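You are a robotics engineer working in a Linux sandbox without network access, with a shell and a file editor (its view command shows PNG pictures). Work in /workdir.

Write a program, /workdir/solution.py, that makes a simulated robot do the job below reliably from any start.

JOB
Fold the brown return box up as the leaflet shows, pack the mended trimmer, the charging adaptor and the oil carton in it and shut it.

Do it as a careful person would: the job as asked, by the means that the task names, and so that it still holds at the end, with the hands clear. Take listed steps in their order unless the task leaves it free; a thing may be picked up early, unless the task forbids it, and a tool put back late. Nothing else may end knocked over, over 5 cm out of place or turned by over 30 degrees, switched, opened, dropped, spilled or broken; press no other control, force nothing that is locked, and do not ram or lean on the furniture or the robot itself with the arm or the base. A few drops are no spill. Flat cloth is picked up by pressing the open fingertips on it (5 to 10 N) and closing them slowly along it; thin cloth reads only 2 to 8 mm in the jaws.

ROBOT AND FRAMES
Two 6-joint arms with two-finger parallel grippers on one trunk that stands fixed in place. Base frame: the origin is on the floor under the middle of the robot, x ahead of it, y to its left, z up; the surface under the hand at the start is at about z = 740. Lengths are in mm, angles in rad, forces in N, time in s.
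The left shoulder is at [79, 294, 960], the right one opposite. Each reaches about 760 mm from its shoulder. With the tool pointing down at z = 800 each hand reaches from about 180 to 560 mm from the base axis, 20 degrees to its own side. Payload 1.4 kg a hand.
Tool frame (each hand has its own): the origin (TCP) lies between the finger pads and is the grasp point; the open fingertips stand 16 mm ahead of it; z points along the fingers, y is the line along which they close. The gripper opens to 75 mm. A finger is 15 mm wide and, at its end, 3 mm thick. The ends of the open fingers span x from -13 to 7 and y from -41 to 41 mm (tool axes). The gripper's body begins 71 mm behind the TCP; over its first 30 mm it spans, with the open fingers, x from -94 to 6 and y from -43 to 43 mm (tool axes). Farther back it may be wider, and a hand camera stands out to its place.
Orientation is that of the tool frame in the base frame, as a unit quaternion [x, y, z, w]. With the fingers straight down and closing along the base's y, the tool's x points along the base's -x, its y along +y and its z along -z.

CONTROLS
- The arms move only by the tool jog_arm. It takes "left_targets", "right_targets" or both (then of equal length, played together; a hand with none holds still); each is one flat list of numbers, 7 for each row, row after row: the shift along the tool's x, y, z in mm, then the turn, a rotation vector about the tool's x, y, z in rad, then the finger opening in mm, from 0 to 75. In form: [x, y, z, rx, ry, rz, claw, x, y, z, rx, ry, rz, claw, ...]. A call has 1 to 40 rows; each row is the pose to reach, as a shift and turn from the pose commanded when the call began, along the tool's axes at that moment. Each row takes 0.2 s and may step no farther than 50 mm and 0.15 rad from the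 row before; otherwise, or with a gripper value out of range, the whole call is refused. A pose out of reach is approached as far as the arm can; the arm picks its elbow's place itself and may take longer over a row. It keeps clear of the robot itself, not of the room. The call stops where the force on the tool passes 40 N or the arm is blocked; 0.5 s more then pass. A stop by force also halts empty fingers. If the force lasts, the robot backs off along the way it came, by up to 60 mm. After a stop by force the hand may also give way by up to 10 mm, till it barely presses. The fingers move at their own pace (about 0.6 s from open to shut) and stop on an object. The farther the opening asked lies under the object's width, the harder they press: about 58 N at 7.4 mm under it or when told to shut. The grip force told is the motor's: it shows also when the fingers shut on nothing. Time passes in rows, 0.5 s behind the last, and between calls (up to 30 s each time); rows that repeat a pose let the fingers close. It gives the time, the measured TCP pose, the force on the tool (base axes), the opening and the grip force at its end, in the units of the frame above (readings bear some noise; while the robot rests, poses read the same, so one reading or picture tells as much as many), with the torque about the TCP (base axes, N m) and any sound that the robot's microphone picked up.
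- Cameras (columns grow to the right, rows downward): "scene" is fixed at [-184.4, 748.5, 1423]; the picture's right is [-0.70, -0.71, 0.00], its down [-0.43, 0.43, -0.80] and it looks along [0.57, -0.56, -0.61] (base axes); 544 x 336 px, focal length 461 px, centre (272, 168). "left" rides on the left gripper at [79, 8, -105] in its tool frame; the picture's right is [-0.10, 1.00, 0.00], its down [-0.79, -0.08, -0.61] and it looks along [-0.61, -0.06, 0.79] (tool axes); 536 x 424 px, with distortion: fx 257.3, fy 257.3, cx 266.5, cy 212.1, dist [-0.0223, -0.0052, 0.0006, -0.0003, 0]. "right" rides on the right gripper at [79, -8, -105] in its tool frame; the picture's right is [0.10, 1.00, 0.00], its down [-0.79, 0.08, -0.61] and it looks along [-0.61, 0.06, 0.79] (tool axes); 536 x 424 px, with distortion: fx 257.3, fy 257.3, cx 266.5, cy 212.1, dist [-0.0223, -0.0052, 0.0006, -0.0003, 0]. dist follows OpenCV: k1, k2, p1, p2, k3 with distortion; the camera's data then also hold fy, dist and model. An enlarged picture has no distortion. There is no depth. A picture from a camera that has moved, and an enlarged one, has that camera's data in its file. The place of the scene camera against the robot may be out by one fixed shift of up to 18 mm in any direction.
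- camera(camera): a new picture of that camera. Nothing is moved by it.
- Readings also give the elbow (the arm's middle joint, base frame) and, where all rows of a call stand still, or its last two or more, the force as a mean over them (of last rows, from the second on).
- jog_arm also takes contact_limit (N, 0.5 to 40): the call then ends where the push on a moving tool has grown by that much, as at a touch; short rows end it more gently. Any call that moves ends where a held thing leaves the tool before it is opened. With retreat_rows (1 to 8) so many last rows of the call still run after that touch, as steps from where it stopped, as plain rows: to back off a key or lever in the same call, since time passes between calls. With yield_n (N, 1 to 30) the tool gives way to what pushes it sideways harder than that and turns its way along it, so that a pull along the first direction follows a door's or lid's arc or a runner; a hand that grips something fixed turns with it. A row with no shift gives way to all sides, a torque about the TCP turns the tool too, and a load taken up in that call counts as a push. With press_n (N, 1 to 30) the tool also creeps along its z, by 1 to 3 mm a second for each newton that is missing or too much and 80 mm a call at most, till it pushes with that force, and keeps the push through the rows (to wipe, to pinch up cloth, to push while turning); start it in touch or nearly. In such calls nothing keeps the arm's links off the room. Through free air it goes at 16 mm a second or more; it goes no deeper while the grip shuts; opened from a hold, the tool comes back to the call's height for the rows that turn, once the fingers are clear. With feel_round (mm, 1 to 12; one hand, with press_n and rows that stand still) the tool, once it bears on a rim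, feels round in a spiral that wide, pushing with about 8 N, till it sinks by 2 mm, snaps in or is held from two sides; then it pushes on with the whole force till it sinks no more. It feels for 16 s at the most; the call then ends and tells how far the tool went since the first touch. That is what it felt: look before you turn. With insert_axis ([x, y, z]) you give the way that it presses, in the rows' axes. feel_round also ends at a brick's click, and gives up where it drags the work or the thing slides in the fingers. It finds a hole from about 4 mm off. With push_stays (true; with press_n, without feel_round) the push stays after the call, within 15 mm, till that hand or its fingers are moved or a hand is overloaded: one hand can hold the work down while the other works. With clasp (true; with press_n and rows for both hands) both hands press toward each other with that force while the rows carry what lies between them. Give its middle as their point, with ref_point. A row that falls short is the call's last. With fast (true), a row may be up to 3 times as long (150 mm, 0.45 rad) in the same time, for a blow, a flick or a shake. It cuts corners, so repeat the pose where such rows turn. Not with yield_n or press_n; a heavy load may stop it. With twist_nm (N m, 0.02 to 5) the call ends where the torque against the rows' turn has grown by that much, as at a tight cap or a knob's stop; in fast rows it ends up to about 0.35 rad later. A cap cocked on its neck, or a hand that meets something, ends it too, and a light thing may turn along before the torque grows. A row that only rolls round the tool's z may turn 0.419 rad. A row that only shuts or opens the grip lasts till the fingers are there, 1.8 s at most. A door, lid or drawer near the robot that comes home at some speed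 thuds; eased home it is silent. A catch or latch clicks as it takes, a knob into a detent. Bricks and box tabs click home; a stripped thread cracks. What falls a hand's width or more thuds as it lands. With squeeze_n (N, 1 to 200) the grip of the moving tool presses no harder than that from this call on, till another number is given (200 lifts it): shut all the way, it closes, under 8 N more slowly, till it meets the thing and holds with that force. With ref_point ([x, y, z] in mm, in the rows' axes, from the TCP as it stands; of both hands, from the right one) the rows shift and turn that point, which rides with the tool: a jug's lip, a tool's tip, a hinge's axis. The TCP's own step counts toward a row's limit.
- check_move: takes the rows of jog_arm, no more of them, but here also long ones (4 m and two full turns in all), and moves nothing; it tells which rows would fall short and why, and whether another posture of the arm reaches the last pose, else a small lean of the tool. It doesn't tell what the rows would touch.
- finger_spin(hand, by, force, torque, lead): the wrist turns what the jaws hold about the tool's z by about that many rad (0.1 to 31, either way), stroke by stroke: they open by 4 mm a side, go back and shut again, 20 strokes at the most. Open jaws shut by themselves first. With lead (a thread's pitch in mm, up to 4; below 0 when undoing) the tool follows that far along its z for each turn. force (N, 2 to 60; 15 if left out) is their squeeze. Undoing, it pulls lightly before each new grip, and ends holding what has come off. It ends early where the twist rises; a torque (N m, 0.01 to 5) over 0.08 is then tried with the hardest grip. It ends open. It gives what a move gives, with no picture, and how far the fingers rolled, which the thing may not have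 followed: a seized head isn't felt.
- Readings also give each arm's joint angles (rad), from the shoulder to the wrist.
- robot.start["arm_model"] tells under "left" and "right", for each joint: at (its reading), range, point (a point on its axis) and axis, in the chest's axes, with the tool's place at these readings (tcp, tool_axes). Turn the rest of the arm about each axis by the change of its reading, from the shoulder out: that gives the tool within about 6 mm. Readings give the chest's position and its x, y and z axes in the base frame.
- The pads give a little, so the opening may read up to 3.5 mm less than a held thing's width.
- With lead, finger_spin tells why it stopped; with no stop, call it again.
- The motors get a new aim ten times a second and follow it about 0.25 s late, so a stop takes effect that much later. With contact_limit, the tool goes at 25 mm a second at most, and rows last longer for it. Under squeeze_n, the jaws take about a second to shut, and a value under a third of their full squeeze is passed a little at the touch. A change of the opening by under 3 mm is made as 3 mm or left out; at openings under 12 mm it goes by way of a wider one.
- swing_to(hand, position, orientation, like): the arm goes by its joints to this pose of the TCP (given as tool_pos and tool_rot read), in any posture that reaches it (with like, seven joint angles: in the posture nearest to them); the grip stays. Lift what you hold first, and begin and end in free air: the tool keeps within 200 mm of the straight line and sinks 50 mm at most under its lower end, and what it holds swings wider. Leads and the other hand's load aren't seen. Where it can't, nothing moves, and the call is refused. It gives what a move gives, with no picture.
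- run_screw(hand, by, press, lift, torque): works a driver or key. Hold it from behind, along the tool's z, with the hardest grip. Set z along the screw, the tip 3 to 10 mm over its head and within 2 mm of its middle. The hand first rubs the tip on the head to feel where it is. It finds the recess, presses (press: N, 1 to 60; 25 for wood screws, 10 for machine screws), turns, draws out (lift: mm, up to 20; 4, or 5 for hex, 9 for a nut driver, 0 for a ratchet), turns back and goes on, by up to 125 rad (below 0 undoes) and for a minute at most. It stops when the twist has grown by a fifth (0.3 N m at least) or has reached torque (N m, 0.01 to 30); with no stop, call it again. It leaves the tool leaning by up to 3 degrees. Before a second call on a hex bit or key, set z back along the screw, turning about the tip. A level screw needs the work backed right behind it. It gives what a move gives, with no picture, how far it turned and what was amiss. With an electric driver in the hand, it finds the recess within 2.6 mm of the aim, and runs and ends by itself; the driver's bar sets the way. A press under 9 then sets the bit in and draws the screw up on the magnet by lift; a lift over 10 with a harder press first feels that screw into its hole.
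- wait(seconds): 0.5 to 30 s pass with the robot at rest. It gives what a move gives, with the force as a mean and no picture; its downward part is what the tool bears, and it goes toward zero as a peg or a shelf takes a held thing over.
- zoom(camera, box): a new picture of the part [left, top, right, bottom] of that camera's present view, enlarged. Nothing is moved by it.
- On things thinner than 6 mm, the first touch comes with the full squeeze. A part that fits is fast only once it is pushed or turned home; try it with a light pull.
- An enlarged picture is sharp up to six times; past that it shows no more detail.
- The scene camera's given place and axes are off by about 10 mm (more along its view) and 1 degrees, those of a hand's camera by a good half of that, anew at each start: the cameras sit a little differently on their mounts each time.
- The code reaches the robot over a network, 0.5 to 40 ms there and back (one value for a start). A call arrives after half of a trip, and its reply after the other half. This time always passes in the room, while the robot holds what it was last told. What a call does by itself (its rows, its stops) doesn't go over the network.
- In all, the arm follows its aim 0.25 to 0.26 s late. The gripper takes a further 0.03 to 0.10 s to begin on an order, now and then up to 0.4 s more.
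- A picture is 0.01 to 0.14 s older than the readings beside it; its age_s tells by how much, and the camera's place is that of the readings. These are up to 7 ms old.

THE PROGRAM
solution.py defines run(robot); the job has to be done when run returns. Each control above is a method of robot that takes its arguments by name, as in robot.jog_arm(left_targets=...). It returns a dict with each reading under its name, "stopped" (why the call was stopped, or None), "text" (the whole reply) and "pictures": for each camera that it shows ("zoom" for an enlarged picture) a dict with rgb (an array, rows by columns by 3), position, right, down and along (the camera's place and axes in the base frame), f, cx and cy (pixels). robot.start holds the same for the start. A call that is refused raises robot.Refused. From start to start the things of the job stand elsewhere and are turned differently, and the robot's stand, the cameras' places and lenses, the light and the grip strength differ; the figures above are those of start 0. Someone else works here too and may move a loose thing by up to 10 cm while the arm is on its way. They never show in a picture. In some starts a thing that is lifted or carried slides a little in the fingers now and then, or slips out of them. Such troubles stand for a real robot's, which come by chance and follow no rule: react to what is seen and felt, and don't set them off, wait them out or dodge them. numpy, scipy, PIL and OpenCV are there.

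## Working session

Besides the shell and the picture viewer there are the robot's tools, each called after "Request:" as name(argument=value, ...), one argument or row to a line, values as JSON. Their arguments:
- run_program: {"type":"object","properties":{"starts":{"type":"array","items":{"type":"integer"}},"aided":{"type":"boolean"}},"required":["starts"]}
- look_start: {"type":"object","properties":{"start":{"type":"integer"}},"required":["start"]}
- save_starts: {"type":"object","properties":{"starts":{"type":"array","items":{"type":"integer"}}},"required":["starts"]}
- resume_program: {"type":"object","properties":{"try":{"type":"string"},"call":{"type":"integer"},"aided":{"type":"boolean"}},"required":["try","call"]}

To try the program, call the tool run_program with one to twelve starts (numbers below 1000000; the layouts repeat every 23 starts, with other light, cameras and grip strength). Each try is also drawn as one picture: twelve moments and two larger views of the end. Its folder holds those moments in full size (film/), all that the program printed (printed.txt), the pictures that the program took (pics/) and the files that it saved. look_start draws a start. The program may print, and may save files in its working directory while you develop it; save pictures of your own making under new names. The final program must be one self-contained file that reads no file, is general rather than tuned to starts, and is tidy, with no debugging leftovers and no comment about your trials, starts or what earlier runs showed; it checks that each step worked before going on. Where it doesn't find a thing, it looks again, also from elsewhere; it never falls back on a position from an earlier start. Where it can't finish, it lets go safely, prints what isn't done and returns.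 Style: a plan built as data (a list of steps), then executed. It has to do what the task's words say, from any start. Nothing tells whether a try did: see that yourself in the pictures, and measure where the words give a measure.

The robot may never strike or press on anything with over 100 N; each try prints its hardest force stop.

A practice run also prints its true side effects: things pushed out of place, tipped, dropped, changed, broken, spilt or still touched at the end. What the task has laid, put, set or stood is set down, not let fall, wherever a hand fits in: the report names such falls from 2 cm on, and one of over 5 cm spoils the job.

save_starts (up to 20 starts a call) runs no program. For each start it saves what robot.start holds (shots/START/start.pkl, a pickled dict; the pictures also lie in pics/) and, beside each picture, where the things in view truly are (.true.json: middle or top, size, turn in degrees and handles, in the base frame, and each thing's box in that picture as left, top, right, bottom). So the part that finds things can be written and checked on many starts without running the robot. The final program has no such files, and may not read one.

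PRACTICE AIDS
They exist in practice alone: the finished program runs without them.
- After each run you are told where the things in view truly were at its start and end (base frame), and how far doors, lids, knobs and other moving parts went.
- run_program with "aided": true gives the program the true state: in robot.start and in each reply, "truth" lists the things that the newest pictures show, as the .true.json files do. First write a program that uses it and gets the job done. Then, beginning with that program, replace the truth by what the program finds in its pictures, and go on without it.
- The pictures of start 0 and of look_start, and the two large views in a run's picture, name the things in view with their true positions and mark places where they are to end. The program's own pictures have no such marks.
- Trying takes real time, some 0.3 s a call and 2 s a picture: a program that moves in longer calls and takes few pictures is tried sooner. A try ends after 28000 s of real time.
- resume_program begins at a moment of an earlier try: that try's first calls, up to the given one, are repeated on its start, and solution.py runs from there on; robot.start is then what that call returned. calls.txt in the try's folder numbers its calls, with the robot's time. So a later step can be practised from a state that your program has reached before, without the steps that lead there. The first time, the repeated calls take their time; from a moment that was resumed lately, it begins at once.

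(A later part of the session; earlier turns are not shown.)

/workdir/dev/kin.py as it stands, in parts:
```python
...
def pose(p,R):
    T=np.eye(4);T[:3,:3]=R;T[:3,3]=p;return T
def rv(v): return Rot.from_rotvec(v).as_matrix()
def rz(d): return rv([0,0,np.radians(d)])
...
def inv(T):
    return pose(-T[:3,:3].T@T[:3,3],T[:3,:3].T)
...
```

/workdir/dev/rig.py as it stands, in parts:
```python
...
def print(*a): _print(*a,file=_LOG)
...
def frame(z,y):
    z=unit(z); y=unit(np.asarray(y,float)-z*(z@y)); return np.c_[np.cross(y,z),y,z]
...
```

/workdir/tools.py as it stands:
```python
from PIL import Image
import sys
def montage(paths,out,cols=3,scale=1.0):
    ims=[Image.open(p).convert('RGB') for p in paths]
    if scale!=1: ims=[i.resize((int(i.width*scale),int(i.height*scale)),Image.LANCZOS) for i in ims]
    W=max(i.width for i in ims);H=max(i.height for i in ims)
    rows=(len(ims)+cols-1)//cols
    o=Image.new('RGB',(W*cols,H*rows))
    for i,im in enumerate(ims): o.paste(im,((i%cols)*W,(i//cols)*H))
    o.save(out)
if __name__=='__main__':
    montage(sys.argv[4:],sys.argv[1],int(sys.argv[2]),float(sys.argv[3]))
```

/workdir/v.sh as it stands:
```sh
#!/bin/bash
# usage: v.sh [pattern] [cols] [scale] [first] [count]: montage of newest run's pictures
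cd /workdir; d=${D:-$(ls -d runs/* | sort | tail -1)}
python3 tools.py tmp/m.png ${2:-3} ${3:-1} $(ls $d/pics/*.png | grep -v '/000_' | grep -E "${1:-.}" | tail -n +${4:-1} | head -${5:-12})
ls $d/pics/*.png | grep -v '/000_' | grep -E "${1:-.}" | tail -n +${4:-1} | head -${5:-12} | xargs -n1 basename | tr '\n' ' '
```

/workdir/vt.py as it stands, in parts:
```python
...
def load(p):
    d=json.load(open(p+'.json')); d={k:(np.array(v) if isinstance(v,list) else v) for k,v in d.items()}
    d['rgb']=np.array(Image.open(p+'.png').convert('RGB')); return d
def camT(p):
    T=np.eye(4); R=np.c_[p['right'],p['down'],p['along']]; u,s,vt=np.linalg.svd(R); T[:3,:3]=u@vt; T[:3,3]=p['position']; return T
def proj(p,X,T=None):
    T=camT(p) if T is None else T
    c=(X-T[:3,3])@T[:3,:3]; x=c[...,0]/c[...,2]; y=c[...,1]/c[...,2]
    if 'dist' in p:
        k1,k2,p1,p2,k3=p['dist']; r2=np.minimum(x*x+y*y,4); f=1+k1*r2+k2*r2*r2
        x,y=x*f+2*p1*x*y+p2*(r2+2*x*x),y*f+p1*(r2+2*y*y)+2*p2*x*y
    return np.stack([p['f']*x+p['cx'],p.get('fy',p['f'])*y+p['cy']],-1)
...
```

Request:
run_program(
  starts=[4],
)

```text
start 4: the program ran to its end; ended at 23 s after 39 calls; force stops 0; side effects: none; picture: runs/012_start4/film.png
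truly, at the start (base frame, mm): brown return box middle [388.0, 132.0, 741.0], turned 8.0 degrees; mended trimmer middle [464.0, -161.0, 752.0], turned -176.0 degrees; brown return box inside top [388.0, 134.0, 743.0], turned 8.0 degrees; charging adaptor middle [319.0, -219.0, 752.0], turned 29.0 degrees; oil carton middle [435.0, -299.0, 752.0], turned 94.0 degrees; brown return box left side middle [262.0, 113.0, 741.0], turned to 0.0 degrees (shut 90.0, open 0.0); brown return box left front ear middle [279.0, 2.0, 741.0], turned to -0.0 degrees (shut 90.0, open 0.0); brown return box inner wall middle [413.0, -36.0, 741.0], turned to -0.0 degrees (shut 90.0, open 0.0); brown return box front wall middle [405.0, 21.0, 741.0], turned to -0.0 degrees (shut 90.0, open 0.0); brown return box wall top middle [409.0, -8.0, 741.0], turned to -0.0 degrees (shut 90.0, open 0.0); brown return box left back ear middle [246.0, 224.0, 741.0], turned to 0.0 degrees (shut 90.0, open 0.0); brown return box back wall middle [372.0, 243.0, 741.0], turned to -0.0 degrees (shut 90.0, open 0.0); brown return box right side middle [514.0, 151.0, 741.0], turned to 0.0 degrees (shut 90.0, open 0.0); brown return box right front ear middle [530.0, 39.0, 741.0], turned to -0.0 degrees (shut 90.0, open 0.0); brown return box left lid wing middle [240.0, 335.0, 741.0], turned to 0.0 degrees (shut 90.0, open 0.0); brown return box lid middle [356.0, 349.0, 741.0], turned to 0.0 degrees (shut 90.0, open 0.0)
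truly, at the end (base frame, mm): brown return box middle [388.0, 132.0, 741.0], turned 8.0 degrees; mended trimmer middle [464.0, -161.0, 752.0], turned -176.0 degrees; brown return box inside top [388.0, 134.0, 743.0], turned 8.0 degrees; charging adaptor middle [319.0, -219.0, 752.0], turned 29.0 degrees; oil carton middle [435.0, -299.0, 752.0], turned 94.0 degrees; brown return box lid middle [356.0, 349.0, 741.0], turned to 0.0 degrees (shut 90.0, open 0.0); brown return box inner wall middle [413.0, -36.0, 741.0], turned to -0.0 degrees (shut 90.0, open 0.0); brown return box left front ear middle [279.0, 2.0, 741.0], turned to -0.0 degrees (shut 90.0, open 0.0); brown return box wall top middle [409.0, -8.0, 741.0], turned to -0.0 degrees (shut 90.0, open 0.0); brown return box left lid wing middle [240.0, 335.0, 741.0], turned to 0.0 degrees (shut 90.0, open 0.0); brown return box back wall middle [372.0, 243.0, 741.0], turned to -0.0 degrees (shut 90.0, open 0.0); brown return box lid flap middle [341.0, 450.0, 741.0], turned to 0.0 degrees (shut 90.0, open 0.0); brown return box front wall middle [405.0, 21.0, 741.0], turned to -0.0 degrees (shut 90.0, open 0.0); brown return box left back ear middle [246.0, 224.0, 741.0], turned to 0.0 degrees (shut 90.0, open 0.0); brown return box right lid wing middle [471.0, 369.0, 741.0], turned to 0.0 degrees (shut 90.0, open 0.0); brown return box right back ear middle [497.0, 261.0, 741.0], turned to 0.0 degrees (shut 90.0, open 0.0)
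truly, parts that move: brown return box left side turns from 90 (shut) to 0 (open) degrees: 0 at the start, 0 to 0 on the way, 0 at the end; brown return box left front ear turns from 90 (shut) to 0 (open) degrees: -0 at the start, -0 to -0 on the way, -0 at the end; brown return box inner wall turns from 90 (shut) to 0 (open) degrees: -0 at the start, -0 to -0 on the way, -0 at the end; brown return box front wall turns from 90 (shut) to 0 (open) degrees: -0 at the start, -0 to -0 on the way, -0 at the end; brown return box wall top turns from 90 (shut) to 0 (open) degrees: -0 at the start, -0 to -0 on the way, -0 at the end; brown return box left back ear turns from 90 (shut) to 0 (open) degrees: 0 at the start, 0 to 0 on the way, 0 at the end; brown return box back wall turns from 90 (shut) to 0 (open) degrees: -0 at the start, -0 to -0 on the way, -0 at the end; brown return box right side turns from 90 (shut) to 0 (open) degrees: 0 at the start, 0 to 0 on the way, 0 at the end
```

```bash
cd /workdir; ./v.sh zoom 4 0.75 1 20
```

```text
004_zoom.png 005_zoom.png 006_zoom.png 009_zoom.png 013_zoom.png 016_zoom.png 017_zoom.png 018_zoom.png 021_zoom.png 024_zoom.png 028_zoom.png 029_zoom.png 031_zoom.png 032_zoom.png 035_zoom.png 036_zoom.png 038_zoom.png 039_zoom.png 041_zoom.png 042_zoom.png 
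```

View /workdir/tmp/m.png

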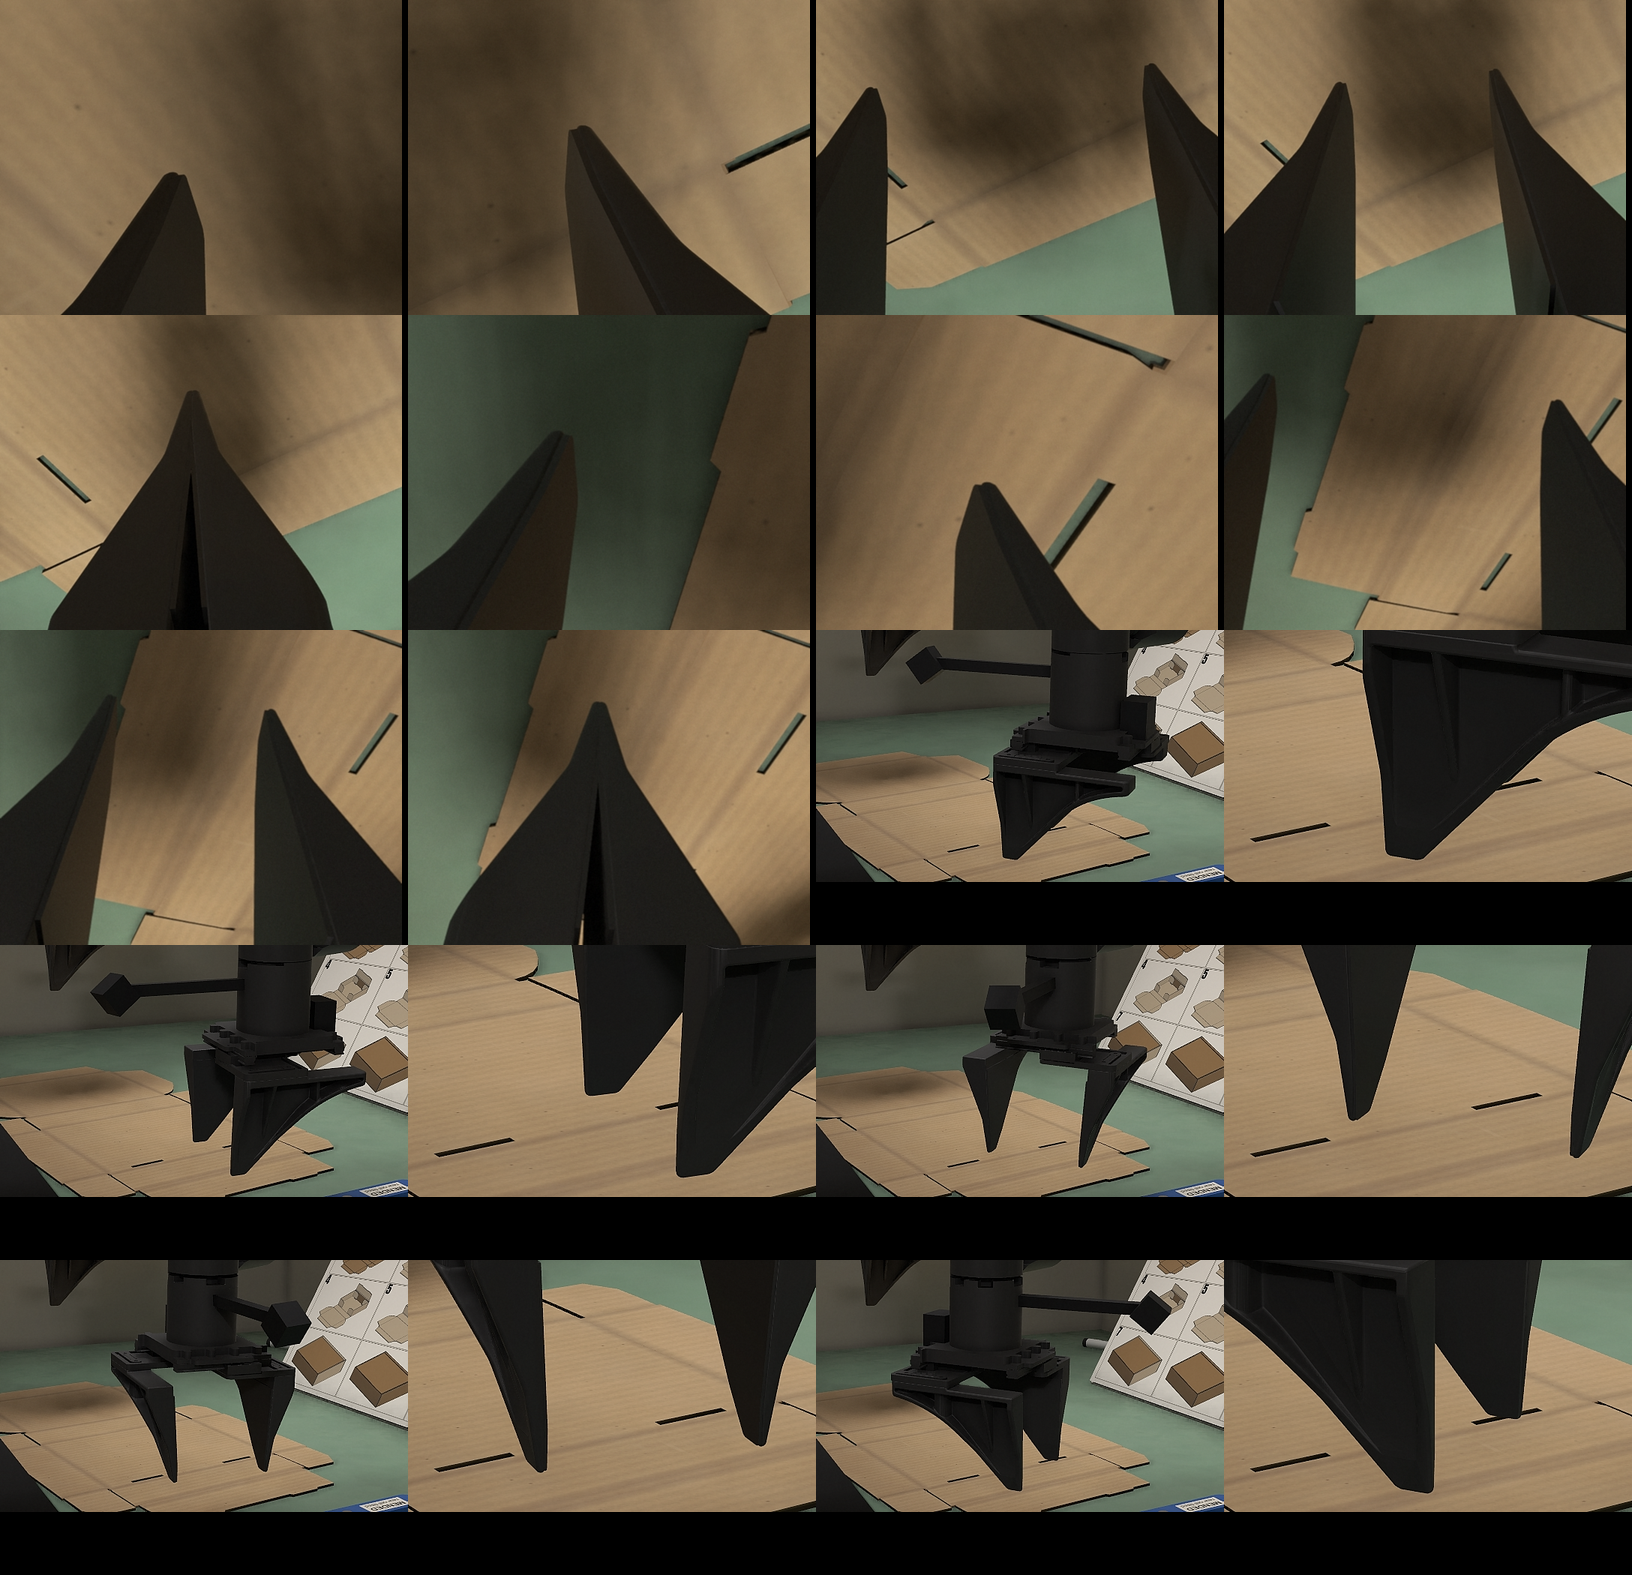

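```bash
cd /workdir; python3 - <<'E'
from vt import *
import pickle,sys
sys.path.insert(0,'dev')
from kin import *
np.set_printoptions(precision=1,suppress=True,linewidth=200)
tiles=[]
for s in range(23):
    d=pickle.load(open(f'shots/{s}/start.pkl','rb'))
    for h in ('left','right'):
        p=d['pictures'][h]; T=pose(d[h+'_tool_pos'],Rot.from_quat(d[h+'_tool_rot']).as_matrix())
        M=inv(T)@camT(p)
        if s<2: print(h,M[:3,3],np.round(M[:3,:3].T*1000),p['cx'],p['cy'],p['f'],p['dist']*100)
        q=proj(p,np.array([[6.5,-38.5,16],[6.5,38.5,16]]),M)
        if s<12:
          for k in range(2):
            x,y=np.round(q[k]).astype(int); t=p['rgb'][y-22:y+28,x-25:x+25].astype(float); t=np.clip(t*110/np.percentile(t,80),0,255).astype(np.uint8)
            t=cv2.resize(t,None,fx=3,fy=3,interpolation=cv2.INTER_CUBIC); cv2.circle(t,(76,67),2,(255,0,0),-1); tiles.append(t)
Image.fromarray(np.vstack([np.hstack(tiles[i*8:i*8+8]) for i in range(6)])).save('tmp/r.png')
E
```

```text
left [  78.4    8.4 -105. ] [[ -96.  995.    1.]
 [-786.  -76. -613.]
 [-610.  -59.  790.]] 266.5 212.1 257.3 [-2.2 -0.5  0.1 -0.   0. ]
right [  79.1   -8.1 -105.4] [[  98.  995.    1.]
 [-786.   78. -614.]
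 [-611.   60.  789.]] 266.5 212.1 257.3 [-2.2 -0.5  0.1 -0.   0. ]
left [  78.6    6.6 -104.9] [[ -97.  995.    0.]
 [-789.  -76. -610.]
 [-607.  -59.  792.]] 266.5 212.1 257.3 [-2.2 -0.5  0.1 -0.   0. ]
right [  80.1   -7.8 -105.3] [[  98.  995.    1.]
 [-786.   78. -613.]
 [-610.   59.  790.]] 266.5 212.1 257.3 [-2.2 -0.5  0.1 -0.   0. ]
```

View /workdir/tmp/r.png

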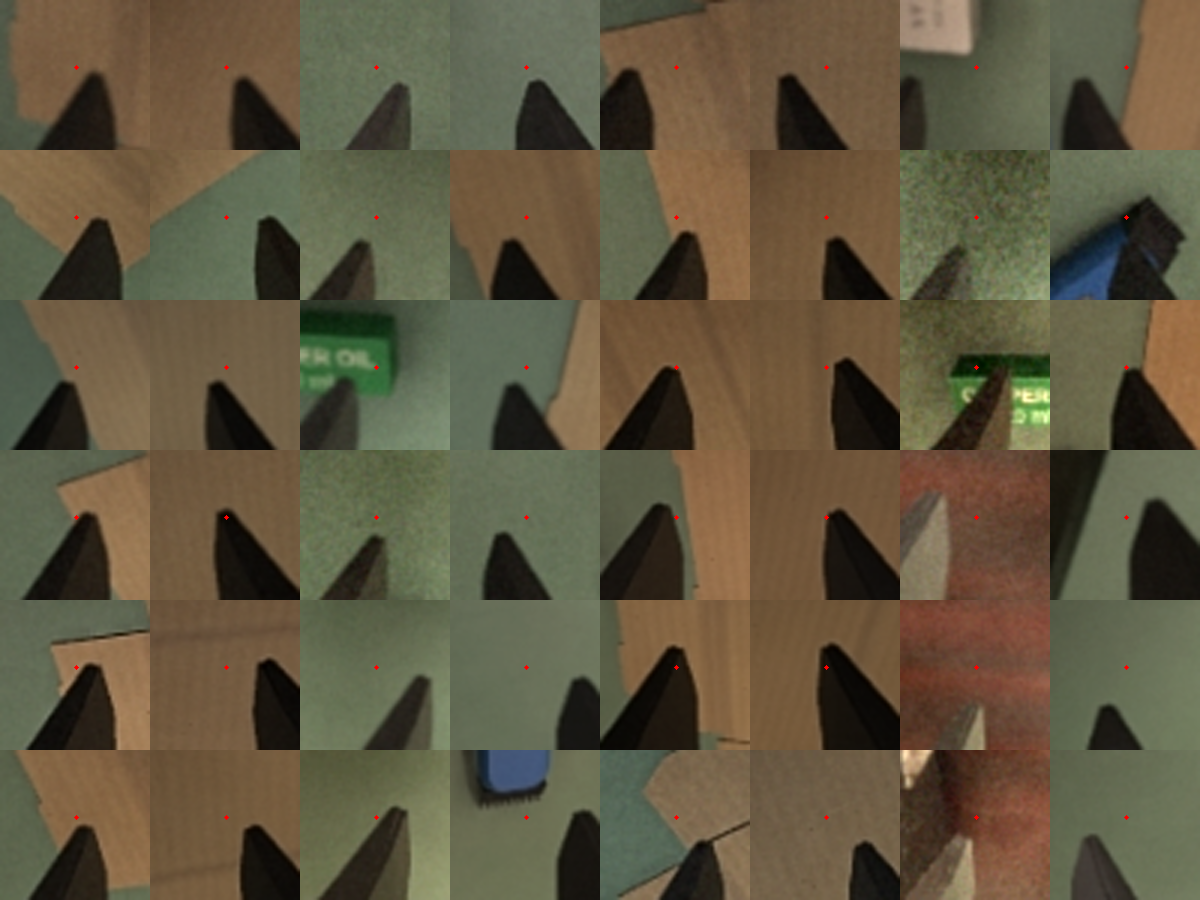

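```bash
cd /workdir; cat >> vt.py <<'E'
def truth(s):
    T={}
    for c in ['scene','left','right']:
        for t in json.load(open(f'/workdir/shots/{s}/pics/000_{c}.true.json'))['things']: T[t['name'].replace('brown return box','').strip()]=t
    return T
def trueB(s):
    T=truth(s); b=T['']; yaw=np.radians(b['yaw'])
    if 'back wall' in T and 'inner wall' in T:
        d=np.array(T['back wall']['centre'])-np.array(T['inner wall']['centre']); yaw=np.arctan2(d[1],d[0])-np.pi/2
    B=np.eye(4);B[:2,:2]=[[np.cos(yaw),-np.sin(yaw)],[np.sin(yaw),np.cos(yaw)]];B[:3,3]=[b['centre'][0],b['centre'][1],740]; return B
E
python3 - <<'E'
from vt import *
np.set_printoptions(precision=2,suppress=True,linewidth=200)
for s in range(23):
    B=trueB(s); row=[]
    for c in ['left','right','scene']:
        p=load(f'shots/{s}/pics/000_{c}'); im=cv2.GaussianBlur(p['rgb'].astype(np.float32),(0,0),1.5)
        if c!='scene': im=im[:240]
        lum=im.mean(-1); m=lum>40
        a=np.log((im[...,0]+2)/(im[...,1]+2))[m]; b=np.log((im[...,2]+2)/(im[...,1]+2))[m]
        H,xe,ye=np.histogram2d(a,b,bins=[np.arange(-.8,.9,.02),np.arange(-1,.5,.02)]); H=cv2.GaussianBlur(H,(0,0),1.2)
        mx=(H==cv2.dilate(H,np.ones((7,7))))&(H>H.max()*0.03); I=np.argwhere(mx); I=I[np.argsort(-H[mx])][:3]
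        row.append(' '.join(f'({xe[i]+.01:5.2f},{ye[j]+.01:5.2f})' for i,j in sorted(map(tuple,I))).ljust(42))
    print(s,*row,sep='|')
E
```

```text
0|(-0.09,-0.21) ( 0.25,-0.33)               |(-0.09,-0.21) ( 0.11,-0.15) ( 0.25,-0.33) |(-0.11,-0.21) ( 0.09,-0.09) ( 0.23,-0.31) 
1|(-0.09,-0.23) ( 0.13,-0.17) ( 0.25,-0.33) |(-0.05,-0.25) ( 0.15,-0.17) ( 0.27,-0.35) |(-0.03,-0.25) ( 0.21,-0.23) ( 0.31,-0.35) 
2|(-0.13,-0.25) ( 0.23,-0.37)               |(-0.09,-0.29) ( 0.11,-0.17) ( 0.25,-0.37) |(-0.11,-0.29) ( 0.07,-0.11) ( 0.11,-0.23) 
3|(-0.07,-0.27) ( 0.29,-0.39)               |(-0.05,-0.25) ( 0.11,-0.19) ( 0.27,-0.39) |(-0.05,-0.27) ( 0.13,-0.23) ( 0.13,-0.11) 
4|(-0.17,-0.19) (-0.01,-0.05) ( 0.17,-0.31) |(-0.13,-0.23) ( 0.07,-0.15) ( 0.19,-0.33) |(-0.15,-0.17) ( 0.05,-0.13) ( 0.19,-0.27) 
5|(-0.07,-0.29) ( 0.27,-0.41)               |( 0.03,-0.31) ( 0.23,-0.27) ( 0.35,-0.45) |(-0.11,-0.27) ( 0.07,-0.11) ( 0.11,-0.23) 
6|(-0.09,-0.25) ( 0.23,-0.35)               |(-0.09,-0.29) ( 0.13,-0.21) ( 0.23,-0.37) |(-0.05,-0.29) ( 0.17,-0.25) ( 0.27,-0.39) 
7|(-0.05,-0.27) ( 0.11,-0.13) ( 0.29,-0.39) |(-0.07,-0.23) ( 0.11,-0.17) ( 0.27,-0.13) |(-0.05,-0.29) ( 0.15,-0.23) ( 0.29,-0.39) 
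8|(-0.09,-0.23) ( 0.13,-0.19) ( 0.25,-0.33) |(-0.07,-0.23) ( 0.09,-0.15) ( 0.23,-0.35) |(-0.15,-0.21) ( 0.03,-0.15) ( 0.17,-0.31) 
9|(-0.07,-0.29) ( 0.27,-0.41)               |(-0.07,-0.23) ( 0.09,-0.17) ( 0.23,-0.35) |(-0.07,-0.25) ( 0.13,-0.21) ( 0.25,-0.35) 
10|(-0.09,-0.27) ( 0.25,-0.39)               |(-0.01,-0.27) ( 0.15,-0.21) ( 0.29,-0.41) |(-0.13,-0.23) ( 0.07,-0.17) ( 0.21,-0.35) 
11|(-0.17,-0.17) (-0.03, 0.01) ( 0.17,-0.29) |(-0.07,-0.25) ( 0.09,-0.09) ( 0.15,-0.25) |(-0.09,-0.23) ( 0.13,-0.15) ( 0.25,-0.33) 
12|(-0.07,-0.27) ( 0.27,-0.39)               |(-0.03,-0.23) ( 0.11,-0.11) ( 0.17,-0.25) |(-0.07,-0.23) ( 0.13,-0.15) ( 0.25,-0.35) 
13|(-0.13,-0.21) ( 0.07,-0.19) ( 0.19,-0.33) |(-0.07,-0.23) ( 0.09,-0.09) ( 0.13,-0.21) |(-0.11,-0.25) ( 0.07,-0.11) ( 0.09,-0.19) 
14|(-0.05,-0.25) ( 0.19,-0.27) ( 0.29,-0.37) |(-0.11,-0.15) ( 0.03, 0.01) ( 0.09,-0.13) |(-0.11,-0.25) ( 0.07,-0.11) ( 0.09,-0.21) 
15|(-0.07,-0.27) ( 0.27,-0.39)               |(-0.05,-0.23) ( 0.15,-0.19) ( 0.27,-0.37) |(-0.11,-0.27) ( 0.11,-0.23) ( 0.25,-0.39) 
16|(-0.11,-0.31) ( 0.13,-0.27) ( 0.23,-0.39) |(-0.07,-0.27) ( 0.07,-0.13) ( 0.13,-0.29) |(-0.13,-0.27) ( 0.09,-0.21) ( 0.21,-0.37) 
17|(-0.09,-0.25) ( 0.09,-0.09) ( 0.25,-0.35) |(-0.11,-0.25) ( 0.09,-0.15) ( 0.23,-0.37) |(-0.09,-0.27) ( 0.11,-0.19) ( 0.25,-0.39) 
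18|(-0.05,-0.29) ( 0.13,-0.15) ( 0.29,-0.41) |(-0.05,-0.27) ( 0.13,-0.17) ( 0.29,-0.39) |(-0.09,-0.25) ( 0.11,-0.19) ( 0.25,-0.37) 
19|(-0.09,-0.27) ( 0.23,-0.39)               |(-0.07,-0.31) ( 0.11,-0.21) ( 0.25,-0.41) |(-0.11,-0.27) ( 0.07,-0.11) ( 0.09,-0.21) 
20|(-0.13,-0.25) ( 0.23,-0.37)               |(-0.05,-0.33) ( 0.13,-0.19) ( 0.15,-0.33) |(-0.09,-0.27) ( 0.13,-0.21) ( 0.27,-0.39) 
21|(-0.05,-0.25) ( 0.11,-0.11) ( 0.27,-0.37) |( 0.03,-0.33) ( 0.21,-0.21) ( 0.35,-0.39) |(-0.09,-0.25) ( 0.13,-0.19)               
22|(-0.05,-0.23) ( 0.29,-0.35)               |(-0.03,-0.25) ( 0.17,-0.19)               |(-0.01,-0.29) ( 0.17,-0.13) ( 0.21,-0.25) 
```

```bash
cd /workdir; cat > dev/see.py <<'E'
import cv2
TABLE=740.
CARD=2.6
def mirror(half): return list(half)+[(-u,v) for u,v in reversed(half)]
G=dict(su=153.,e0=104.,e1=151.5,ef=141.7,eb=140.,ech=9.5,ecv=20.,fw=101.5,iw0=98.,iw1=96.,iv=193.,tab=2.5,t0=40.,t1=72.,s0=38.,s1=74.,sv0=82.3,sv1=78.,bw=101.5,lw=97.5,
       w0=145.,wa=109.,wav=150.,wb=120.,wbv=160.,wc=131.,wcv=175.,w1=138.5,w1v=191.,w2v=277.,w3v=294.,f0=92.,f1=81.,fv=344.,sh=83.2)
def make_panels(G):
    g=type('g',(),G); X,Y=np.array([1.,0,0]),np.array([0,1.,0])
    P={'base':(None,None,None,mirror([(101.5,-86.7),(101.5,86.7)]))}
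    P['front']=('base',(0,-86.7),-X,mirror([(g.fw,-137.7),(g.fw,-86.7)]))
    P['top']=('front',(0,-137.7),-X,mirror([(g.iw0,-144.4),(g.iw0,-137.7)]))
    P['inner']=('top',(0,-144.4),-X,mirror([(g.t0,-g.iv),(g.t0+1,-g.iv-g.tab),(g.t1-1,-g.iv-g.tab),(g.t1,-g.iv),(g.iw1,-g.iv),(g.iw0,-144.4)]))
    P['back']=('base',(0,86.7),X,mirror([(g.bw,86.7),(g.bw,137.6)]))
    P['lid']=('back',(0,137.6),X,mirror([(g.lw,137.6),(g.lw,301)]))
    P['flap']=('lid',(0,301),X,mirror([(g.f0,301),(g.f1,g.fv)]))
    for n,s in (('near',-1),('far',1)):
        def m(pts): return [(s*u,v) for u,v in pts][::s]
        P[n]=('base',(s*101.5,0),-s*Y,m([(101.5,-g.sh),(g.su,-g.sh),(g.su,g.sh),(101.5,g.sh)]))
        P[n+' front ear']=(n,(0,-83.2),-X,m([(g.e0,-g.ef),(g.e1-g.ech,-g.ef),(g.e1,-g.ef+g.ecv),(g.e1,-83.2),(g.e0,-83.2)]))
        P[n+' back ear']=(n,(0,83.2),X,m([(g.e0,83.2),(g.e1,83.2),(g.e1,g.eb-g.ecv),(g.e1-g.ech,g.eb),(g.e0,g.eb)]))
        P[n+' wing']=('lid',(s*97.5,0),-s*Y,m([(97.5,g.w0),(g.wa,g.wav),(g.wb,g.wbv),(g.wc,g.wcv),(g.w1,g.w1v),(g.w1,g.w2v),(97.5,g.w3v)]))
    holes=[[(a,-g.sv0),(a,-g.sv1),(b,-g.sv1),(b,-g.sv0)] for a,b in ((g.s0,g.s1),(-g.s1,-g.s0))]
    return P,holes
PANELS,SLOTS=make_panels(G)
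def inside(poly,q):
    poly=np.asarray(poly,float); a,b=poly[None],np.roll(poly,-1,0)[None]; q=q[:,None]
    cross=(a[...,1]>q[...,1])!=(b[...,1]>q[...,1])
    x=a[...,0]+(q[...,1]-a[...,1])*(b[...,0]-a[...,0])/np.where(cross,b[...,1]-a[...,1],1)
    return (cross&(q[...,0]<x)).sum(1)%2==1
def outline(panels,slots,counts=None,pitch=5.):
    out=[];cs=[]
    for name,poly in [(n,p[3]) for n,p in panels.items()]+[('base',s) for s in slots]:
        poly=np.array(poly,float)
        for a,b in zip(poly,np.roll(poly,-1,0)):
            L=np.linalg.norm(b-a); t=(b-a)/L; n=np.array([t[1],-t[0]])
            if counts is None:
                k=int((L-2)/pitch+0.5); s=(1+(L-2)*(np.arange(k)+.5)/max(k,1))/L; p=a+(b-a)*s[:,None]
                if k:
                    cut=~np.any([inside(o[3],p+n*.6) for nn,o in panels.items() if nn!=name],0); s=s[cut]
                cs.append(s)
            else: s=counts[len(cs)]; cs.append(s)
            out+=[(list(panels).index(name),*(a+(b-a)*x),*n) for x in s]
    return np.array(out),cs
EDGES,_COUNTS=outline(PANELS,SLOTS)
def panel_poses(angles):
    T={}
    for n,(parent,pivot,axis,_) in PANELS.items():
        if parent is None: T[n]=pose([0,0,CARD/2],np.eye(3)); continue
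        R=rv(axis*np.radians(angles.get(n,0.))); c=np.array([*pivot,0.])
        T[n]=T[parent]@pose(c-R@c,R)
    return T
def xf(T,p): return np.asarray(p,float)@T[:3,:3].T+T[:3,3]
def nudge(x): return pose(x[:3],rv(np.radians(x[3:6])))
MOUNT={h:pose([79,8*s,-105],np.array([[-.097*s,.9953,0],[-.787,-.0767*s,-.6121],[-.6093,-.0594*s,.7908]]).T) for h,s in (('left',1),('right',-1))}
for _h in MOUNT:
    _u,_s,_v=np.linalg.svd(MOUNT[_h][:3,:3]); MOUNT[_h][:3,:3]=_u@_v
class View:
    def __init__(s,pic,cast=None):
        s.rgb=np.asarray(pic['rgb'],np.float32); s.h,s.w=s.rgb.shape[:2]
        s.f=np.array([pic['f'],pic.get('fy',pic['f'])]); s.c=np.array([pic['cx'],pic['cy']])-.5
        s.dist=np.array(pic.get('dist',np.zeros(5)),float)
        u,_,v=np.linalg.svd(np.c_[pic['right'],pic['down'],pic['along']]); s.told=pose(pic['position'],u@v)
        s.cast=s.find_cast(cast)
        s.bal=s.rgb/np.exp([s.cast[0],0,s.cast[1]]).astype(np.float32)
        s.brown=s.bal@np.float32([1,-.3,-.7]); s.lum=s.rgb.mean(-1)
    def find_cast(s,known):
        im=cv2.GaussianBlur(s.rgb,(0,0),1.5)[::2,::2]; im=im[(im.mean(-1)>35)&(im.max(-1)<250)]+1
        ea,eb=np.arange(-.4,.7,.01),np.arange(-.7,.2,.01)
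        H=np.histogram2d(np.log(im[:,0]/im[:,1]),np.log(im[:,2]/im[:,1]),bins=[ea,eb])[0]; H=cv2.GaussianBlur(H,(0,0),2)
        S=np.sqrt(H)+np.sqrt(np.roll(H,(-33,12),(0,1)))
        c,r=(np.array([-.08,-.25]),.16) if known is None else (known,.05)
        A,B=np.meshgrid(ea[:-1]+.005,eb[:-1]+.005,indexing='ij'); S[np.hypot(A-c[0],B-c[1])>r]=-1
        i=np.unravel_index(S.argmax(),S.shape); return np.array([A[i],B[i]])
    def project(s,c):
        z=np.maximum(c[...,2:],1e-3); q=c[...,:2]/z; x,y=q[...,0],q[...,1]
        k1,k2,p1,p2,k3=s.dist; r2=np.minimum(x*x+y*y,3); k=1+r2*(k1+r2*(k2+r2*k3))
        return np.stack([x*k+2*p1*x*y+p2*(r2+2*x*x),y*k+p1*(r2+2*y*y)+2*p2*x*y],-1)*s.f+s.c
    def rays(s,px):
        px=np.asarray(px,float); q=(px-s.c)/s.f; one=np.ones(q.shape[:-1]+(1,))
        for _ in range(4): q=q-(s.project(np.concatenate([q,one],-1))-px)/s.f
        return np.concatenate([q,one],-1)
    def within(s,px,m=3): return (px[...,0]>m)&(px[...,0]<s.w-1-m)&(px[...,1]>m)&(px[...,1]<s.h-1-m)
    def profile(s,img,p,n,R):
        t=np.c_[-n[:,1],n[:,0]]; d=np.arange(-R-4,R+4.1,.5); out=0
        for k in (-2,-1,0,1,2):
            q=((p+t*k*1.2)[:,None]+n[:,None]*d[None,:,None]).astype(np.float32)
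            out=out+cv2.remap(img,q[...,0],q[...,1],cv2.INTER_LINEAR,borderMode=cv2.BORDER_REPLICATE)/5
        return out
    def find_edges(s,img,p,n,R,either=None,floor=4.,least=.1):
        """offset along n at which img drops, and the drop's strength"""
        pr=s.profile(img,p,n,R); k=np.arange(-8,9)*.5; ker=(-k*np.exp(-k*k/2/1.1**2)); ker/=ker[ker>0].sum()
        step=cv2.filter2D(pr,-1,ker[None].astype(np.float32))[:,8:-8]
        level=cv2.dilate(np.abs(pr),np.ones((1,13),np.uint8))[:,8:-8]
        sc=step/(level+floor)
        if either is not None: sc=np.where(either[:,None],np.abs(sc),sc)
        d=np.arange(-R,R+.1,.5); i=(sc*np.exp(-d*d/2/(R*1.1)**2)).argmax(1); ok=(i>0)&(i<len(d)-1); r=np.arange(len(i)); i=np.clip(i,1,len(d)-2)
        st=np.abs(step)
        for _ in range(2): i=np.clip(i+np.argmax([st[r,i-1],st[r,i],st[r,i+1]],0)-1,1,len(d)-2)
        a,b,c=st[r,i-1],st[r,i],st[r,i+1]
        off=d[i]+.5*np.clip((a-c)/np.minimum(2*(a-2*b+c),-1e-6),-.5,.5)
        return off,np.where(ok&(sc[r,i]>least),sc[r,i],0)
def solve(fun,x,x0,sigma,weights,scale,rounds=3):
    """robust Gauss-Newton with a Gaussian prior; returns x, residuals, covariance"""
    for _ in range(rounds):
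        r=fun(x); J=np.stack([(fun(x+e)-r)/.02 for e in np.eye(len(x))*.02],1)
        w=weights/(1+(r/scale)**2)**2
        H=J.T@(J*w[:,None])+np.diag(1/sigma**2)
        x=x-np.linalg.solve(H,J.T@(w*r)+(x-x0)/sigma**2)
    return x,fun(x),np.linalg.inv(H)
FINGER=np.array([(7,0,16),(-4,0,16),(7,3,16),(-4,3,16),(7,7.5,-12),(-28,7.5,-16),(-28,0,-16),(7,0,-66),(9,26,-66),(-58,0,-48),(-58,26,-50),(-58,0,-66)],float)
BODY=np.array([(x,y,z) for x in (-94,9) for y in (-52,52) for z in (-50 if x<0 else -64,-101)],float)
def hand_hulls(w):
    return [FINGER*[1,s,1]+[0,s*w/2,0] for s in (-1,1)]+[BODY]
def hull_mask(view,hulls,grow):
    m=np.zeros((view.h,view.w),np.uint8)
    for c in hulls:
        c=c[c[:,2]>5]
        if len(c)>2: cv2.fillConvexPoly(m,cv2.convexHull(np.clip(view.project(c),-3000,3000).astype(np.int32)),1)
    return cv2.dilate(m,cv2.getStructuringElement(cv2.MORPH_ELLIPSE,(2*grow+1,2*grow+1)))
def hits(T,eye,X,skip,beyond=False):
    """which sight lines from eye to the points X meet a panel before (or beyond) them"""
    out=np.zeros(len(X),bool)
    for i,(n,Tp) in enumerate(T.items()):
        Ti=inv(Tp); e=xf(Ti,eye); p=xf(Ti,X); dz=e[2]-p[:,2]; s=e[2]/np.where(np.abs(dz)<1e-6,1e-6,dz)
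        L=np.linalg.norm(p-e,axis=1)
        m=((s-1)*L>-4 if beyond else ((1-s)*L>1.5)&(s>0))&(skip!=i)
        if m.any(): out[m]|=inside(PANELS[n][3],(e+(p[m]-e)*s[m,None])[:,:2])
    return out
def edge_points(angles,side,E=None):
    E=EDGES if E is None else E
    T=np.array(list(panel_poses(angles).values()))[E[:,0].astype(int)]
    X=np.einsum('nij,nj->ni',T[:,:3,:3],np.c_[E[:,1:3],side*CARD/2])+T[:,:3,3]
    return X,T
def match_edges(view,C,angles,mask,R,E=None):
    """C: the camera in the box frame. Returns the edge samples in view, their side, image normals, found places, weights."""
    E=EDGES if E is None else E
    X,T=edge_points(angles,np.zeros(len(E)),E); eye=C[:3,3]; Ci=inv(C)
    side=np.sign(((eye-X)*T[:,:3,2]).sum(1)); X=X+T[:,:3,2]*(side*CARD/2)[:,None]
    N=np.einsum('nij,nj->ni',T[:,:3,:2],E[:,3:5]); c=xf(Ci,X); p=view.project(c)
    t=view.project(xf(Ci,X+np.cross(T[:,:3,2],N)))-p; n=np.c_[t[:,1],-t[:,0]]; ln=np.linalg.norm(n,axis=1); n/=ln[:,None]+1e-9
    out=((view.project(xf(Ci,X+N))-p)*n).sum(1); n*=np.where(out<0,-1,1)[:,None]
    ok=(c[:,2]>25)&view.within(p,4)&(np.abs(out)>.12*view.f[0]/np.linalg.norm(c,axis=1))&(ln>.1)
    for k in (-.6,0,.6):
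        q=np.clip(np.round(p+n*k*R),0,[view.w-1,view.h-1]).astype(int); ok&=mask[q[:,1],q[:,0]]==0
    I=np.flatnonzero(ok); P=panel_poses(angles); own=E[I,0]
    I=I[~(hits(P,eye,X[I],own)|hits(P,eye,X[I]-N[I]*2.5,own))]
    if not len(I): return I,side[I],n[I],p[I],np.zeros(0)
    on_card=hits(P,eye,X[I]+N[I]*1.5,E[I,0],beyond=True)
    cut_seen=(unit_rows(eye-X[I])*N[I]).sum(1)>.25
    off,sc=view.find_edges(view.brown,p[I],n[I],R,either=on_card&~cut_seen)
    w=np.minimum(sc/.35,1)*np.where(on_card&~cut_seen,.5,1)*np.minimum(ln[I]*5/4,1)
    return I,side[I],n[I],p[I]+n[I]*off[:,None],w
def unit_rows(v): return v/np.linalg.norm(v,axis=-1,keepdims=True)
def find_blank(view,C,mask):
    """coarse place of the flat blank from a camera at C (base frame): pose and score"""
    cell=5.; x,y=np.meshgrid(np.arange(-50,1000,cell),np.arange(-500,900,cell),indexing='ij')
    c=xf(inv(C),np.stack([x,y,x*0+TABLE+CARD],-1)); p=view.project(c); q=p.astype(np.float32)
    ratio=cv2.GaussianBlur(view.brown,(0,0),1.2)/(cv2.GaussianBlur(view.bal[...,1],(0,0),1.2)+4)
    ev=np.where(ratio>.27,1.,np.where(view.lum>30,-1.,-.5)).astype(np.float32)*(mask==0)
    ev=cv2.remap(ev,q[...,0],q[...,1],cv2.INTER_LINEAR)*(view.within(p)&(c[...,2]>50)&(np.hypot(c[...,0],c[...,1])<1.6*c[...,2]))
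    best=(-1e9,None)
    for yaw in np.arange(-45,76,3.):
        t=np.zeros((161,161),np.uint8)
        for P in PANELS.values(): cv2.fillPoly(t,[np.round(((np.array(P[3])@rz(yaw)[:2,:2].T)[:,::-1]/cell+80)*8).astype(np.int32)],1,shift=3)
        t=t+.999*(cv2.dilate(t,np.ones((7,7),np.uint8))-t)*-1.
        S=cv2.filter2D(ev.astype(np.float32),-1,t.astype(np.float32),borderType=cv2.BORDER_CONSTANT); i=np.unravel_index(S.argmax(),S.shape)
        if S[i]>best[0]: best=(S[i],pose([x[i],y[i],TABLE],rz(yaw)))
    return best[1],best[0]*cell*cell/1.3e5
def fit_box(view,C,angles,mask,free=None,shift=15.,turn=3.,radii=(16,10,6,3,2.5)):
    """refines the camera's pose C in the box frame and the free fold angles {name: sigma}"""
    free=free or {}; names=list(free); x0=np.r_[np.zeros(6),[angles.get(n,0.) for n in names]]; x=x0.copy()
    sigma=np.r_[[shift]*3,[turn]*3,[free[n] for n in names]]
    def state(x): return C@nudge(x),{**angles,**dict(zip(names,x[6:]))}
    cov=np.diag(sigma**2); good=0; I=[]
    for R in radii:
        I,side,n,q,w=match_edges(view,*state(x),mask,R)
        if len(I)<8: return C,angles,dict(good=0,seen=len(I),cov=np.diag(sigma**2),rms=9.)
        def fun(x):
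            Cx,a=state(x); return ((view.project(xf(inv(Cx),edge_points(a,side,EDGES[I])[0]))-q)*n).sum(1)
        x,r,cov=solve(fun,x,x0,sigma,w/(R/4+.5)**2,R*.5)
        good=(w>0)&(np.abs(r)<1.2)
    return (*state(x),dict(good=int(good.sum()),seen=len(I),cov=cov,rms=float(np.sqrt(np.mean(r[good]**2))) if good.any() else 9.,pts=(q,w,r)))
E
cat > dv.py <<'E'
import sys,pickle,json
from PIL import Image
from vt import load,truth,trueB
exec(open('/workdir/dev/kin.py').read()); exec(open('/workdir/dev/see.py').read())
np.set_printoptions(precision=2,suppress=True,linewidth=200)
def draw(view,C,angles,mask=None,info=None,sc=2):
    im=np.clip(view.rgb*130/np.percentile(view.lum,85),0,255).astype(np.uint8); im=cv2.resize(im,None,fx=sc,fy=sc,interpolation=cv2.INTER_CUBIC)
    if mask is not None:
        cs,_=cv2.findContours(cv2.resize(mask,None,fx=sc,fy=sc),cv2.RETR_LIST,cv2.CHAIN_APPROX_NONE); cv2.drawContours(im,cs,-1,(80,80,255),1)
    X,T=edge_points(angles,np.zeros(len(EDGES))); side=np.sign(((C[:3,3]-X)*T[:,:3,2]).sum(1)); X,_=edge_points(angles,side)
    c=xf(inv(C),X); vis=(c[:,2]>20)&~hits(panel_poses(angles),C[:3,3],X,EDGES[:,0]); p=view.project(c[vis])
    for a in p[view.within(p,0)]: cv2.circle(im,tuple(np.round((a+.5)*sc-.5).astype(int)),1,(0,255,255),-1)
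    if info and 'pts' in info:
        for a,w,r in zip(*info['pts']):
            if w<=0 or abs(r)>1.2: cv2.circle(im,tuple(np.round((a+.5)*sc-.5).astype(int)),1,(255,0,0),-1)
    return im
def tile(ims,cols,path='/workdir/tmp/r.png'):
    ims=list(ims)+[ims[0]*0]*(-len(ims)%cols)
    Image.fromarray(np.vstack([np.hstack(ims[i:i+cols]) for i in range(0,len(ims),cols)])).save(path)
def toolT(d,h): return pose(d[h+'_tool_pos'],Rot.from_quat(d[h+'_tool_rot']).as_matrix())
E
cat > t1.py <<'E'
from dv import *
import time
ims=[]
for s in range(23):
    d=pickle.load(open(f'shots/{s}/start.pkl','rb')); h='left'; t=time.time()
    v=View(d['pictures'][h]); mask=hull_mask(v,[xf(inv(MOUNT[h]),c) for c in hand_hulls(75)],16)
    B,sc=find_blank(v,v.told,mask)
    C,a,info=fit_box(v,inv(B)@v.told,{},mask,shift=30,turn=4)
    Ct=trueB(s)@C; e=inv(v.told)@Ct
    print(s,v.cast,round(sc,2),info['good'],info['seen'],round(info['rms'],2),'dp',Ct[:3,3]-v.told[:3,3],'dr',np.degrees(Rot.from_matrix(Ct[:3,:3]@v.told[:3,:3].T).as_rotvec()),np.sqrt(np.diag(info['cov']))[:3],round(time.time()-t,1))
    if s in (0,3,5,12): ims.append(draw(v,C,a,mask,info,1.5))
tile(ims,2)
E
python3 t1.py
```

```text
0 [-0.07 -0.21] 0.93 212 279 0.42 dp [-1.74 -3.42  5.44] dr [-2.48  0.86  4.89] [0.85 1.32 0.4 ] 0.3
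1 [-0.08 -0.22] 0.85 218 270 0.49 dp [ 3.38 16.2  -0.62] dr [ 1.2   0.24 -1.14] [1.1  1.27 0.83] 0.3
2 [-0.12 -0.25] 0.64 191 227 0.49 dp [-1.41 -2.6  -3.09] dr [ 0.34  0.33 -3.59] [1.67 1.53 0.67] 0.3
3 [-0.05 -0.27] 0.92 211 283 0.4 dp [0.4  6.57 5.27] dr [-1.53  1.95 -0.77] [1.04 1.17 0.46] 0.3
4 [-0.16 -0.19] 0.94 247 292 0.52 dp [-0.45  7.9   1.71] dr [0.3  1.03 0.61] [1.21 1.45 0.65] 0.3
5 [-0.05 -0.29] 0.92 246 296 0.54 dp [ -2.34  -6.91 -11.96] dr [ 1.23 -3.95 -1.1 ] [0.94 0.8  0.35] 0.3
6 [-0.09 -0.23] 0.85 254 304 0.54 dp [-5.73  0.45  1.5 ] dr [ 1.22 -1.79 -1.2 ] [1.37 1.22 0.83] 0.3
7 [-0.04 -0.27] 0.93 235 290 0.48 dp [ 5.54  8.08 -1.64] dr [-0.05  0.27 -2.35] [1.07 1.52 0.78] 0.3
8 [-0.08 -0.22] 0.8 213 262 0.49 dp [-1.   -4.07 -7.53] dr [-0.98 -1.4  -1.75] [1.17 1.31 1.04] 0.3
9 [-0.06 -0.29] 0.93 275 325 0.51 dp [-10.88 -11.48  -2.77] dr [-2.7  -3.81  4.39] [1.26 1.34 0.53] 0.3
10 [-0.07 -0.26] 0.86 194 230 0.56 dp [ -6.25  -9.09 -10.  ] dr [ 0.23 -2.46  0.91] [1.06 1.81 0.51] 0.3
11 [-0.16 -0.16] 0.9 230 260 0.57 dp [-2.76 -0.72 -0.57] dr [-0.16  0.38 -0.6 ] [1.11 1.73 0.84] 0.3
12 [-0.07 -0.26] 0.82 174 250 0.43 dp [-3.17 12.34 -0.39] dr [ 1.93 -1.65 -3.92] [1.07 2.16 0.83] 0.3
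13 [-0.14 -0.22] 0.95 254 293 0.56 dp [ 4.34 -0.51 -5.13] dr [2.96 1.97 0.86] [0.97 0.85 0.32] 0.3
14 [-0.03 -0.25] 0.78 178 233 0.53 dp [-10.84  -8.29   1.91] dr [1.22 0.42 2.16] [1.26 1.58 0.8 ] 0.3
15 [-0.06 -0.27] 0.79 171 249 0.33 dp [-20.23   1.04   5.58] dr [-2.69 -1.13 -0.6 ] [1.7  1.9  0.81] 0.3
16 [-0.1  -0.29] 0.73 23 255 0.62 dp [ 49.22 203.72 -22.04] dr [ -1.01   0.46 -34.47] [7.3  7.22 3.78] 0.3
17 [-0.08 -0.24] 0.85 210 272 0.51 dp [-12.62  -5.26  -7.48] dr [ 1.58 -1.74 -0.56] [1.43 1.85 0.86] 0.3
18 [-0.04 -0.29] 1.0 284 336 0.55 dp [-6.67 -4.48 -6.7 ] dr [-0.2  -4.3   2.28] [1.19 1.05 0.43] 0.3
19 [-0.09 -0.27] 1.03 217 283 0.33 dp [ 0.46  7.81 -3.52] dr [-0.77  1.38  0.63] [1.37 1.42 0.51] 0.4
20 [-0.1  -0.25] 0.94 261 321 0.53 dp [-12.24   3.92  -1.  ] dr [-0.91 -3.37 -0.55] [0.98 0.83 0.24] 0.4
21 [-0.05 -0.25] 0.95 198 243 0.47 dp [-1.52 18.29 -0.33] dr [ 0.02  0.75 -4.32] [0.99 1.3  0.5 ] 0.3
22 [-0.05 -0.24] 1.08 261 324 0.52 dp [-1.21 11.2  -5.98] dr [ 0.11  0.67 -1.73] [1.29 1.32 0.67] 0.3
```

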